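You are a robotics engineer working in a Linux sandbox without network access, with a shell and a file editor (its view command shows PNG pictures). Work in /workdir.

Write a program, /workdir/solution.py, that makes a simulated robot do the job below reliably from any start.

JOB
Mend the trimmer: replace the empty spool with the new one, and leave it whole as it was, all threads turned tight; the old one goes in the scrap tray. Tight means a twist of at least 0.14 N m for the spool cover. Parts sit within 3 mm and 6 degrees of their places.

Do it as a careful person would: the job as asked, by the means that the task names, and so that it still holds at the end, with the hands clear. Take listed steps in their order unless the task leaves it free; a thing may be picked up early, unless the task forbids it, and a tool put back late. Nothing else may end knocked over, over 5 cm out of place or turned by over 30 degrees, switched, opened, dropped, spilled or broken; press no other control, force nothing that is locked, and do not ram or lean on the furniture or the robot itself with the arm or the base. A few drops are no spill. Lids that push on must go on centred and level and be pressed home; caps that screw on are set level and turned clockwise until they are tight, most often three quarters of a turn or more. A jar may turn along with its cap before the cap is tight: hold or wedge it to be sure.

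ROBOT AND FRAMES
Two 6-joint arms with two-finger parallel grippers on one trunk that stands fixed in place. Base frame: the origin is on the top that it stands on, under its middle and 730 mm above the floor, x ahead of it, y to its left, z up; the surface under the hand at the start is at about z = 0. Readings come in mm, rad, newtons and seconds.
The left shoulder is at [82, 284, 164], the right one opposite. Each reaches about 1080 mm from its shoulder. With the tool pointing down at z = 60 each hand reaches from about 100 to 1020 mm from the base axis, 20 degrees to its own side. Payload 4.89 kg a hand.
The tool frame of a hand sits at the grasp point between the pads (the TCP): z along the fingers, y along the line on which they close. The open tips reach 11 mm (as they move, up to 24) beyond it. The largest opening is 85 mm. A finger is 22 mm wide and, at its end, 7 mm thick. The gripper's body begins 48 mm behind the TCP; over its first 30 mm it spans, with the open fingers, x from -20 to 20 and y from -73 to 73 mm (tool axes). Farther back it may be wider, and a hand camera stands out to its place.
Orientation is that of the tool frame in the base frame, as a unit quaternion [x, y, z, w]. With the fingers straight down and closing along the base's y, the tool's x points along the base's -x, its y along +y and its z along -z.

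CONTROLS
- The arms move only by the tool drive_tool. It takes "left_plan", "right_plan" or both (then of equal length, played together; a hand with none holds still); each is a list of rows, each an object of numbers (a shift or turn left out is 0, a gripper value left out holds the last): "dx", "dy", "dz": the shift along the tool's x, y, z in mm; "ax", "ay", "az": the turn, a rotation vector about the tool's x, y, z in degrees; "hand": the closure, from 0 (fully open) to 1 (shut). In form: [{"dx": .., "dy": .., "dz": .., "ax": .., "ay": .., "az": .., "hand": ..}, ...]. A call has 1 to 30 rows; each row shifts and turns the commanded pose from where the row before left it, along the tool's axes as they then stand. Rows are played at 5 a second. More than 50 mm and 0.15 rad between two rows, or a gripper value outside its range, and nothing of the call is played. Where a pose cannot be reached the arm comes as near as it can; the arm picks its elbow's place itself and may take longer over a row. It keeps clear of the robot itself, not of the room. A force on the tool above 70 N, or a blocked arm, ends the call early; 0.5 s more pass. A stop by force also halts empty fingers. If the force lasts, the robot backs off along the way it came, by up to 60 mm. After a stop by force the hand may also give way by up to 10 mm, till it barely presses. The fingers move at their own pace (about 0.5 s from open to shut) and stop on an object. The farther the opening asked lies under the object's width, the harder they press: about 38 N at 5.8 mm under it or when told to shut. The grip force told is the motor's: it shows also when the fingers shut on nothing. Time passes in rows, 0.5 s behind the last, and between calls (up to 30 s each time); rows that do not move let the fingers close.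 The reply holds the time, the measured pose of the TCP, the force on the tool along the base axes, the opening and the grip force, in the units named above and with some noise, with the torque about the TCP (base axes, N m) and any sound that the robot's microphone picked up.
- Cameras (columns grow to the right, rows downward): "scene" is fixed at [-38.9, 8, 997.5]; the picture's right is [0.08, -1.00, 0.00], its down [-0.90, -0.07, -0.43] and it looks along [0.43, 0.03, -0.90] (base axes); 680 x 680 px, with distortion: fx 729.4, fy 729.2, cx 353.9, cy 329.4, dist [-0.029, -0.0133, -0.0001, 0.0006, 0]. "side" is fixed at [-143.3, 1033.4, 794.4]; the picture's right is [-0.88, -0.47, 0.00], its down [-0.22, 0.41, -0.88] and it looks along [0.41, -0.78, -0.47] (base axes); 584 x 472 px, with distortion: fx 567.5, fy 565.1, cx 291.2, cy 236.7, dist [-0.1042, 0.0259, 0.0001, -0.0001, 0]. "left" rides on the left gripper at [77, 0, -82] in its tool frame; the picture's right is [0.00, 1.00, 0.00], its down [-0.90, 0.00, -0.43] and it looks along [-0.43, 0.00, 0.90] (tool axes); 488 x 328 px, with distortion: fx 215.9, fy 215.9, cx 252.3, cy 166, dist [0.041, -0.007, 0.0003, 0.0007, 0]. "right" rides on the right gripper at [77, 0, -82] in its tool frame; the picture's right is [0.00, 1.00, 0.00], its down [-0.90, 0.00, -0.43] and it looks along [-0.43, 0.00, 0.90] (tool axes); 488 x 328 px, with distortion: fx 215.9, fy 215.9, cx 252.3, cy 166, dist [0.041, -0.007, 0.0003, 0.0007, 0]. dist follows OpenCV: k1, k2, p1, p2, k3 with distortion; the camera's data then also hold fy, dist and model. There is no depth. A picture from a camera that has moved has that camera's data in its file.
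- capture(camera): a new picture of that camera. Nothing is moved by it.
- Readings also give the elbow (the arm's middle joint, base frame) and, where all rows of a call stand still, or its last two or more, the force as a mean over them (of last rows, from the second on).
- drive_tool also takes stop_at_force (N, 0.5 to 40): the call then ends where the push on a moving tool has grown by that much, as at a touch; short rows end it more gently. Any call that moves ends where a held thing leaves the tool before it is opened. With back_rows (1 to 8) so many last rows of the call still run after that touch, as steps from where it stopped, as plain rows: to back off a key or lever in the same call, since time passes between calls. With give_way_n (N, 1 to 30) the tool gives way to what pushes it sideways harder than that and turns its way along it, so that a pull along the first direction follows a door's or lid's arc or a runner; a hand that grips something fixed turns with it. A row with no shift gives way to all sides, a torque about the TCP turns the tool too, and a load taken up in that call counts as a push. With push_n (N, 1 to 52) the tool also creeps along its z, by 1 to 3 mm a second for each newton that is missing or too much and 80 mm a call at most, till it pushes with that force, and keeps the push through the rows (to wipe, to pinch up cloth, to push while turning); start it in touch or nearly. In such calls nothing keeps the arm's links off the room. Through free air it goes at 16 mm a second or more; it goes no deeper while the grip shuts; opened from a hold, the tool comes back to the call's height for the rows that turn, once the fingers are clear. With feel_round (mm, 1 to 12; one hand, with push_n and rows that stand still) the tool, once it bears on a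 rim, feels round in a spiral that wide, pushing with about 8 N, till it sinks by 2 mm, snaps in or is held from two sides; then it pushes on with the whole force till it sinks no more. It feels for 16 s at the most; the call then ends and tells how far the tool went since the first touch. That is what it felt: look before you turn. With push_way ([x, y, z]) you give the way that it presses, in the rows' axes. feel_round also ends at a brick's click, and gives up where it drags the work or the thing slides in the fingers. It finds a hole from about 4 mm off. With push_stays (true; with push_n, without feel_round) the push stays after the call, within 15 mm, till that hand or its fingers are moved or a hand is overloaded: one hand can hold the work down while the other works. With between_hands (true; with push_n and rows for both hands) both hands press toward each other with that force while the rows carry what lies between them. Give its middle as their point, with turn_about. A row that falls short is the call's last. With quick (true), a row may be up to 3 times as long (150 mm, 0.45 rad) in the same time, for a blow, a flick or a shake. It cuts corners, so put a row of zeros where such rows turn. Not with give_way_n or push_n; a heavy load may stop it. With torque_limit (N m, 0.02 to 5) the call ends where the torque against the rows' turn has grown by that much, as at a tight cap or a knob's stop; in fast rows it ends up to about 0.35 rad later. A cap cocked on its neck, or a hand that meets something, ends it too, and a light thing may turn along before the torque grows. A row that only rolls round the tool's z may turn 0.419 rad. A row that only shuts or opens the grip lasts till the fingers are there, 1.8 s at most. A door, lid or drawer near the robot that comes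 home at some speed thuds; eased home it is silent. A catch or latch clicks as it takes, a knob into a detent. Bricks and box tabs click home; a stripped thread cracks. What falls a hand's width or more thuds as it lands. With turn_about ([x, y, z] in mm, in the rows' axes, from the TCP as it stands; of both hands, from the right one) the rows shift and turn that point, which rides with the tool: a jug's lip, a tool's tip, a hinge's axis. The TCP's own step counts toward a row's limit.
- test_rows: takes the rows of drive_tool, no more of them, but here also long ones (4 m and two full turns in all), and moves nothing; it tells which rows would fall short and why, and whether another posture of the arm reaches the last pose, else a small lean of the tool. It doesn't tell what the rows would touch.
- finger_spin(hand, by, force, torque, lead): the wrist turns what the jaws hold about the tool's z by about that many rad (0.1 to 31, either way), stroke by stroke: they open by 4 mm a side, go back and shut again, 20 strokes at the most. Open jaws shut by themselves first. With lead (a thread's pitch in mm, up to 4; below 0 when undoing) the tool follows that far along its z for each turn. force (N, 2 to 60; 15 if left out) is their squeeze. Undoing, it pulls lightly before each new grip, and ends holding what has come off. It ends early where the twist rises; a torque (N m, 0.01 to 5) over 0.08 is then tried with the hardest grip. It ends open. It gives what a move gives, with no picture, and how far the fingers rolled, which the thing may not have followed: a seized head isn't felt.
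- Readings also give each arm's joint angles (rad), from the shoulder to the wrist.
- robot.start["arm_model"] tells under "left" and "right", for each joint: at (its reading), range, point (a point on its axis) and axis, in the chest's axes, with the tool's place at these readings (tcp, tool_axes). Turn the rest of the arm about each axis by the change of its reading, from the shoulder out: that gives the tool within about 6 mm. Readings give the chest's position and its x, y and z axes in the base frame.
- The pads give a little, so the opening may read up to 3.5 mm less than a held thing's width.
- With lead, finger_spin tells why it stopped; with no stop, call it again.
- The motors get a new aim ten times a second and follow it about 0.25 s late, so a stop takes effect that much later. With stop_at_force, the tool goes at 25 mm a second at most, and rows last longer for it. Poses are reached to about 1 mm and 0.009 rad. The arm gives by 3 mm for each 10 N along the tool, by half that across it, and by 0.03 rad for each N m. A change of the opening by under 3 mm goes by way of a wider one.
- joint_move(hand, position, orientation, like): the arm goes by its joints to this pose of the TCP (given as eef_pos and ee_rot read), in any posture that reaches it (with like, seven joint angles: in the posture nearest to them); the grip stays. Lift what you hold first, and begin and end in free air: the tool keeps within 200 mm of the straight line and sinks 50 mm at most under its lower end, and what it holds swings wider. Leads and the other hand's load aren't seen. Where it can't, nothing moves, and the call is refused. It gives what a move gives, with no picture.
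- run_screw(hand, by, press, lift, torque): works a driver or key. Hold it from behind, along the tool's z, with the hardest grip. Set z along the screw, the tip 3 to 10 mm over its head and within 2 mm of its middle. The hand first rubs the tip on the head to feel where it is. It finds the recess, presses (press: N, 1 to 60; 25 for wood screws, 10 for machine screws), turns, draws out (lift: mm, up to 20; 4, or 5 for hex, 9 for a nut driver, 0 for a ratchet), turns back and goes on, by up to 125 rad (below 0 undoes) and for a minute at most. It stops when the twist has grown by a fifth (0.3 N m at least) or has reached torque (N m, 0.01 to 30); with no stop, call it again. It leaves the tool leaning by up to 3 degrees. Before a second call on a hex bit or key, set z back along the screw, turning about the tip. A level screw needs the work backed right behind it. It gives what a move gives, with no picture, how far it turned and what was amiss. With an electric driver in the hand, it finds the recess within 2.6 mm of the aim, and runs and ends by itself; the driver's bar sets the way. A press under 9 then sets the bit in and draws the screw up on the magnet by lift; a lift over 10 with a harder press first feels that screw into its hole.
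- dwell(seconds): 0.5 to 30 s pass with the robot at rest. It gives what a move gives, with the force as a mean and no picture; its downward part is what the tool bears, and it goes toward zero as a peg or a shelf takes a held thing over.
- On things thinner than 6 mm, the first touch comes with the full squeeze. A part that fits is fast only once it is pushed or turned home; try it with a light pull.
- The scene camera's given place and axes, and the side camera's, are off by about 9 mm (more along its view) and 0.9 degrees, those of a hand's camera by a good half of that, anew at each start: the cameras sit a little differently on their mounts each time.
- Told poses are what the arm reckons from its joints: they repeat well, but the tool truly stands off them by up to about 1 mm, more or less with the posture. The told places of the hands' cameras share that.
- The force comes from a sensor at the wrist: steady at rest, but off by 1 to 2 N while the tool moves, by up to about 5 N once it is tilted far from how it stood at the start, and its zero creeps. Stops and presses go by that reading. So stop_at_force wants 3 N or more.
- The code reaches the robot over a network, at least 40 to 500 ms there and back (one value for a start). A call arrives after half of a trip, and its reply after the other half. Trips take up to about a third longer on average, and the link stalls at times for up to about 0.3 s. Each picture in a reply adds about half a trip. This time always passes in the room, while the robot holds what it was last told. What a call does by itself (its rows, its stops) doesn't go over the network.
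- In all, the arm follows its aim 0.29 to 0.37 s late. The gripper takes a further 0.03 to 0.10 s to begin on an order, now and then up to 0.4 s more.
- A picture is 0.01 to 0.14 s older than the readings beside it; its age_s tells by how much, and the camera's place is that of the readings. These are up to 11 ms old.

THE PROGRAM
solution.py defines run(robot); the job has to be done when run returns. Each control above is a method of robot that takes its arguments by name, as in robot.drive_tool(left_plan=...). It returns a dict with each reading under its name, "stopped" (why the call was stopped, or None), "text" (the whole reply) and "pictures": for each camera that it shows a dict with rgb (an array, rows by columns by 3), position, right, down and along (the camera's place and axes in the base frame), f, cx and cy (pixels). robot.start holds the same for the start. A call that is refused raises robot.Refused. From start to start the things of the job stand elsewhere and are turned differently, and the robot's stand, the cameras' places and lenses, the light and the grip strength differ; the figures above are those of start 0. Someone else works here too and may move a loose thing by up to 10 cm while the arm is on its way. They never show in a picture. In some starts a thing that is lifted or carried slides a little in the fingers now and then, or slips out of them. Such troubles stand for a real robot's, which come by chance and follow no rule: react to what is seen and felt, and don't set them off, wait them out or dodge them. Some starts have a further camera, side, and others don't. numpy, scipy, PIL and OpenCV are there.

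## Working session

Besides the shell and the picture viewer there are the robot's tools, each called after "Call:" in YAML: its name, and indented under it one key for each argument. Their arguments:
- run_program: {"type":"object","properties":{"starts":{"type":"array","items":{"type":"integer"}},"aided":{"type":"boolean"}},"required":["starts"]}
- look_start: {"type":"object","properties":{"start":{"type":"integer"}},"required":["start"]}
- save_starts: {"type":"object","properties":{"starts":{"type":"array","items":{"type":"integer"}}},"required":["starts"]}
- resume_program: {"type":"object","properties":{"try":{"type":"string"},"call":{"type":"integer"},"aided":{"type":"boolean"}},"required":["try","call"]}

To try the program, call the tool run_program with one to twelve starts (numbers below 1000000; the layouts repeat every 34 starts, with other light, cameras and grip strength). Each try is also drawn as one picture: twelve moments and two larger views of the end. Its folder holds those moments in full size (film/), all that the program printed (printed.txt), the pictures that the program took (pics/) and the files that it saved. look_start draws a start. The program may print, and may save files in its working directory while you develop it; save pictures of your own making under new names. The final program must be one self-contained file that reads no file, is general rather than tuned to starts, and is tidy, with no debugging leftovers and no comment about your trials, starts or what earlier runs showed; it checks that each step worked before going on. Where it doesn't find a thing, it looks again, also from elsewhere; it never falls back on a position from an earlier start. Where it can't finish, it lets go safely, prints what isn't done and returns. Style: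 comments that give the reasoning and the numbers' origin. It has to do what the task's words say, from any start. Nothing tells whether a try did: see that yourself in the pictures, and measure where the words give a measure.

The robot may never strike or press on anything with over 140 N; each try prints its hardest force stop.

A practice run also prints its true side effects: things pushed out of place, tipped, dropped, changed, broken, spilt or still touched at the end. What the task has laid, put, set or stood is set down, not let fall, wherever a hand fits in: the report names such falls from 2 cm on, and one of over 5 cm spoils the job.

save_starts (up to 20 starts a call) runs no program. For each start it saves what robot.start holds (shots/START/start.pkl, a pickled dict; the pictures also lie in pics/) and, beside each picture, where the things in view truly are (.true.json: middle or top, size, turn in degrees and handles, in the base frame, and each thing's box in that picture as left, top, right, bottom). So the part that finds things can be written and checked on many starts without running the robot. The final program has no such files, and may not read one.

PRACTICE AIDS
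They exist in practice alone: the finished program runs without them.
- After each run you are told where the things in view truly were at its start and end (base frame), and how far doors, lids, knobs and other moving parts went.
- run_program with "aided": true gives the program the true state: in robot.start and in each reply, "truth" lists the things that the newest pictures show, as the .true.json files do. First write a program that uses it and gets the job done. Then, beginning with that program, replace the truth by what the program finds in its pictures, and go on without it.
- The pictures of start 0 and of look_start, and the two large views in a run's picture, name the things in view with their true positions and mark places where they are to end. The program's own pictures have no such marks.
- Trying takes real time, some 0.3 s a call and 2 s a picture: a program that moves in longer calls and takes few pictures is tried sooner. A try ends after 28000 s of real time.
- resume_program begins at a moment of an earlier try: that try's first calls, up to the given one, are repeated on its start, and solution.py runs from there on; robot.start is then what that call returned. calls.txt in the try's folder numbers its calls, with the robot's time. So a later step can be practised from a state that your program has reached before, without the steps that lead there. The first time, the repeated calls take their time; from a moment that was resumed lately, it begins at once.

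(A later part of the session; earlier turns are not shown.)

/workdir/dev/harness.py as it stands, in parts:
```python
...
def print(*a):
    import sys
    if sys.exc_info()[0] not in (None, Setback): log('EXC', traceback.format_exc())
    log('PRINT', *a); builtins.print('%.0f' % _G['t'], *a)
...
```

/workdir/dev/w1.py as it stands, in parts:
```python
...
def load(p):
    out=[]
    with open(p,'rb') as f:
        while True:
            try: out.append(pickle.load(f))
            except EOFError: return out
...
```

```bash
cd /workdir && cat > /tmp/springs.py <<'E'
import glob, json, cv2, numpy as np
tiles=[]
for d in sorted(glob.glob('runs/041_start*')):
    held=[]
    for j in sorted(glob.glob(d+'/pics/*_left.json'), key=lambda s:int(s.split('/')[-1].split('_')[0])):
        p=json.load(open(j))['position']
        if abs(p[2]-296)<4 and 350<p[0]<385: held.append(j)
    print(d,[h.split('/')[-1] for h in held])
    if len(held)>=2:
        im=cv2.imread(held[-2].replace('.json','.png'))[0:170,175:335]
        im=cv2.resize(im,None,fx=2,fy=2,interpolation=cv2.INTER_CUBIC)
    else: im=np.zeros((340,320,3),np.uint8)
    cv2.putText(im,d[-3:],(5,20),0,0.7,(0,0,255),2)
    tiles.append(im)
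while len(tiles)%4: tiles.append(np.zeros_like(tiles[0]))
cv2.imwrite('/tmp/springs_143.png',np.vstack([np.hstack(tiles[i:i+4]) for i in range(0,len(tiles),4)]))
E
python3 /tmp/springs.py; for s in 136 148 152; do echo == $s; cat runs/*_start$s/printed.txt | tail -30; done
```

```text
runs/041_start143 ['171_left.json', '252_left.json', '288_left.json', '354_left.json']
runs/041_start144 ['185_left.json', '226_left.json', '261_left.json', '301_left.json']
runs/041_start145 ['180_left.json', '222_left.json', '278_left.json', '312_left.json']
runs/041_start146 ['177_left.json', '214_left.json', '253_left.json', '290_left.json']
runs/041_start147 ['263_left.json', '322_left.json', '365_left.json', '404_left.json']
runs/041_start148 ['132_left.json', '174_left.json', '225_left.json', '273_left.json', '313_left.json', '350_left.json', '385_left.json']
runs/041_start149 ['167_left.json', '212_left.json', '251_left.json', '287_left.json']
runs/041_start150 ['174_left.json', '210_left.json', '246_left.json', '287_left.json']
runs/041_start151 ['181_left.json', '218_left.json', '254_left.json', '292_left.json']
runs/041_start152 ['168_left.json', '222_left.json', '258_left.json', '295_left.json', '350_left.json']
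runs/041_start153 ['209_left.json', '251_left.json', '290_left.json', '327_left.json']
== 136
put the empty spool in the tray: the move was stopped: stopped in row 4 (left hand): the held thing left the tool; the commanded pose is now the measured one
put the new spool on: the new spool does not go home, and is set down for a new grip
The trimmer is mended.
== 148
put the new spool on: the new spool does not go home, and is set down for a new grip
put the new spool on: the new spool does not go home, and is set down for a new grip
The trimmer is mended.
== 152
put the cover on: the cover does not go home, and is set down for a new grip
The trimmer is mended.
```

View /tmp/springs_143.png

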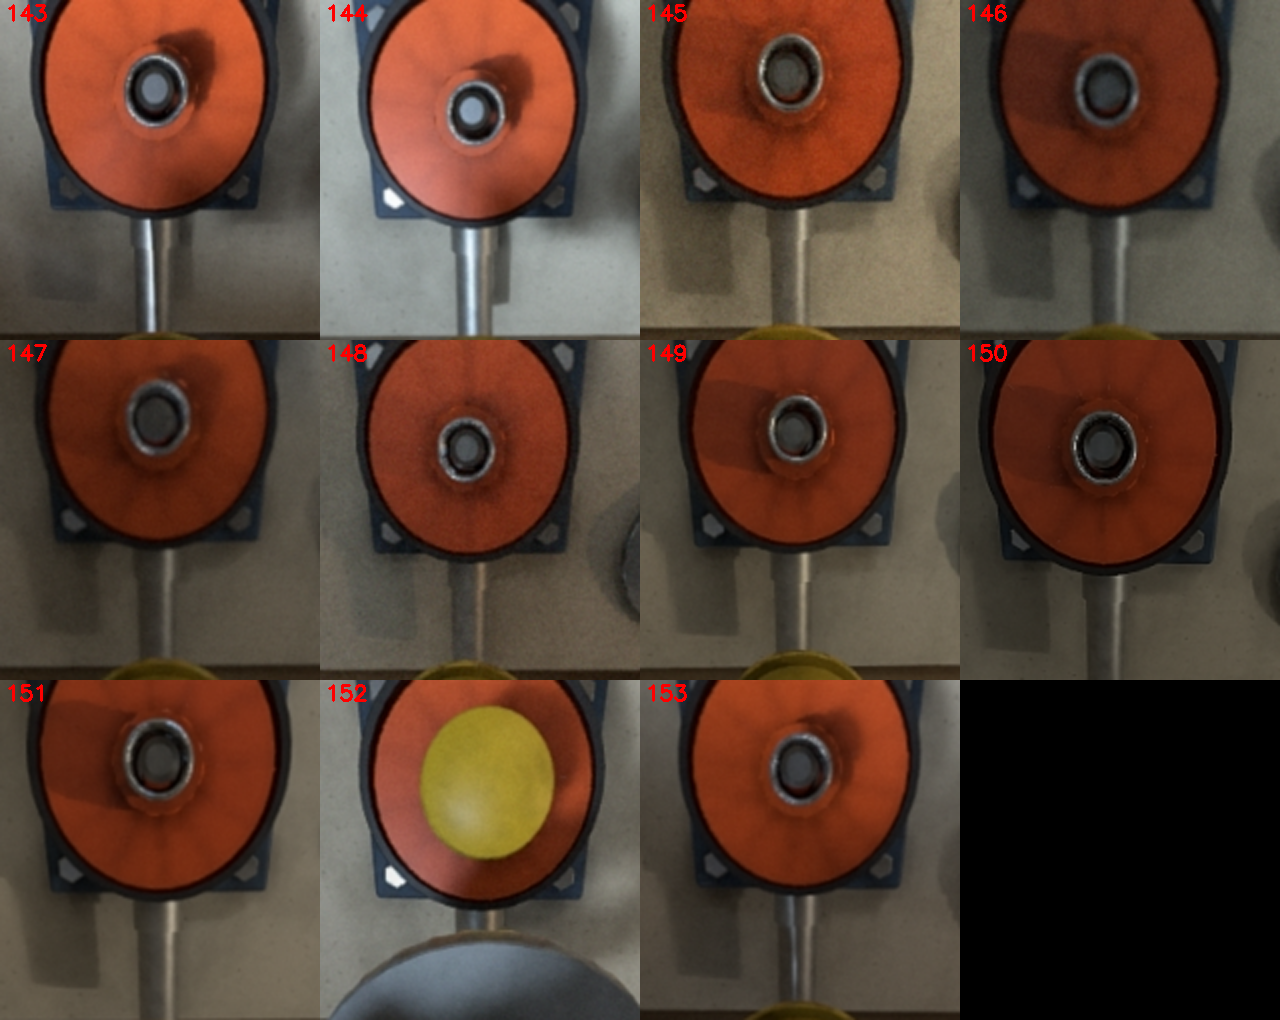

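```bash
cd /workdir && python3 -c "
import cv2
im=cv2.imread('runs/041_start152/pics/258_left.png')[0:170,175:335]
cv2.imwrite('/tmp/spring_152.png',cv2.resize(im,None,fx=3,fy=3,interpolation=cv2.INTER_CUBIC))"; cmp solution.py runs/041_start152/solution.py && echo "same as tried"; for d in runs/*_start1[2-5][0-9]; do cmp -s solution.py $d/solution.py && { echo "== $d"; cat $d/printed.txt | cut -c1-150; }; done
```

```text
same as tried
== runs/037_start120
put the new spool on: the new spool is no longer where it was seen
The trimmer is mended.
== runs/037_start121
The trimmer is mended.
== runs/037_start122
put the spring on: the spring slipped out
The trimmer is mended.
== runs/037_start123
put the new spool on: the new spool was askew in the hand, and is set down for a new grip
The trimmer is mended.
== runs/037_start124
put the new spool on: the new spool was askew in the hand, and is set down for a new grip
The trimmer is mended.
== runs/037_start125
The trimmer is mended.
== runs/037_start126
put the new spool on: the new spool was askew in the hand, and is set down for a new grip
The trimmer is mended.
== runs/037_start127
The trimmer is mended.
== runs/037_start128
put the spring on: the spring is no longer where it was seen
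put the spring on: the spring was askew in the hand, and is set down for a new grip
The trimmer is mended.
== runs/037_start129
The trimmer is mended.
== runs/037_start130
put the cover on: the cover is no longer where it was seen
The trimmer is mended.
== runs/037_start131
The trimmer is mended.
== runs/040_start132
The trimmer is mended.
== runs/040_start133
put the new spool on: the move was stopped: stopped in row 8 (left hand): the held thing left the tool; the commanded pose is now the measured one
The trimmer is mended.
== runs/040_start134
The trimmer is mended.
== runs/040_start135
The trimmer is mended.
== runs/040_start136
put the empty spool in the tray: the move was stopped: stopped in row 4 (left hand): the held thing left the tool; the commanded pose is now the measu
put the new spool on: the new spool does not go home, and is set down for a new grip
The trimmer is mended.
== runs/040_start137
put the new spool on: the new spool was askew in the hand, and is set down for a new grip
The trimmer is mended.
== runs/040_start138
take the button off: the move was stopped: stopped in row 10 (left hand): the held thing left the tool; the commanded pose is now the measured one
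put the button on: the button is no longer where it was seen
The trimmer is mended.
== runs/040_start139
The trimmer is mended.
== runs/040_start140
put the new spool on: the new spool does not sit in its place
put the button on: the button is no longer where it was seen
The trimmer is mended.
== runs/040_start141
take the button off: the move was stopped: stopped in row 8 (left hand): the held thing left the tool; the commanded pose is now the measured one
take the button off: the button was askew in the hand, and is set down for a new grip
take the button off: the button was askew in the hand, and is set down for a new grip
take the button off: the button was askew in the hand, and is set down for a new grip
take the button off: the move was stopped: stopped in row 13 (left hand): the held thing left the tool; the commanded pose is now the measured one
put the new spool on: the new spool was askew in the hand, and is set down for a new grip
The trimmer is mended.
== runs/040_start142
The trimmer is mended.
== runs/041_start143
put the spring on: the move was stopped: stopped in row 10 (left hand): the held thing left the tool; the commanded pose is now the measured one
put the cover on: the hand does not get to the cover
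The trimmer is mended.
== runs/041_start144
The trimmer is mended.
== runs/041_start145
put the button on: the button is no longer where it was seen
The trimmer is mended.
== runs/041_start146
The trimmer is mended.
== runs/041_start147
put the new spool on: the move was stopped: stopped in row 9 (left hand): the held thing left the tool; the commanded pose is now the measured one
put the new spool on: the new spool was askew in the hand, and is set down for a new grip
put the new spool on: the move was stopped: stopped in row 8 (left hand): the held thing left the tool; the commanded pose is now the measured one
The trimmer is mended.
== runs/041_start148
put the new spool on: the new spool does not go home, and is set down for a new grip
put the new spool on: the new spool does not go home, and is set down for a new grip
The trimmer is mended.
== runs/041_start149
The trimmer is mended.
== runs/041_start150
The trimmer is mended.
== runs/041_start151
The trimmer is mended.
== runs/041_start152
put the cover on: the cover does not go home, and is set down for a new grip
The trimmer is mended.
== runs/041_start153
put the new spool on: the new spool was askew in the hand, and is set down for a new grip
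The trimmer is mended.
```

View /tmp/spring_152.png

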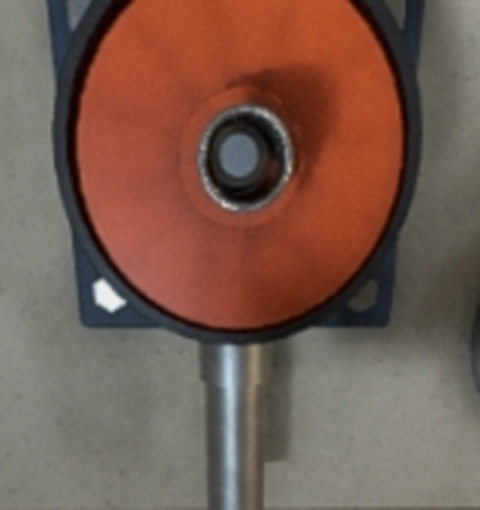

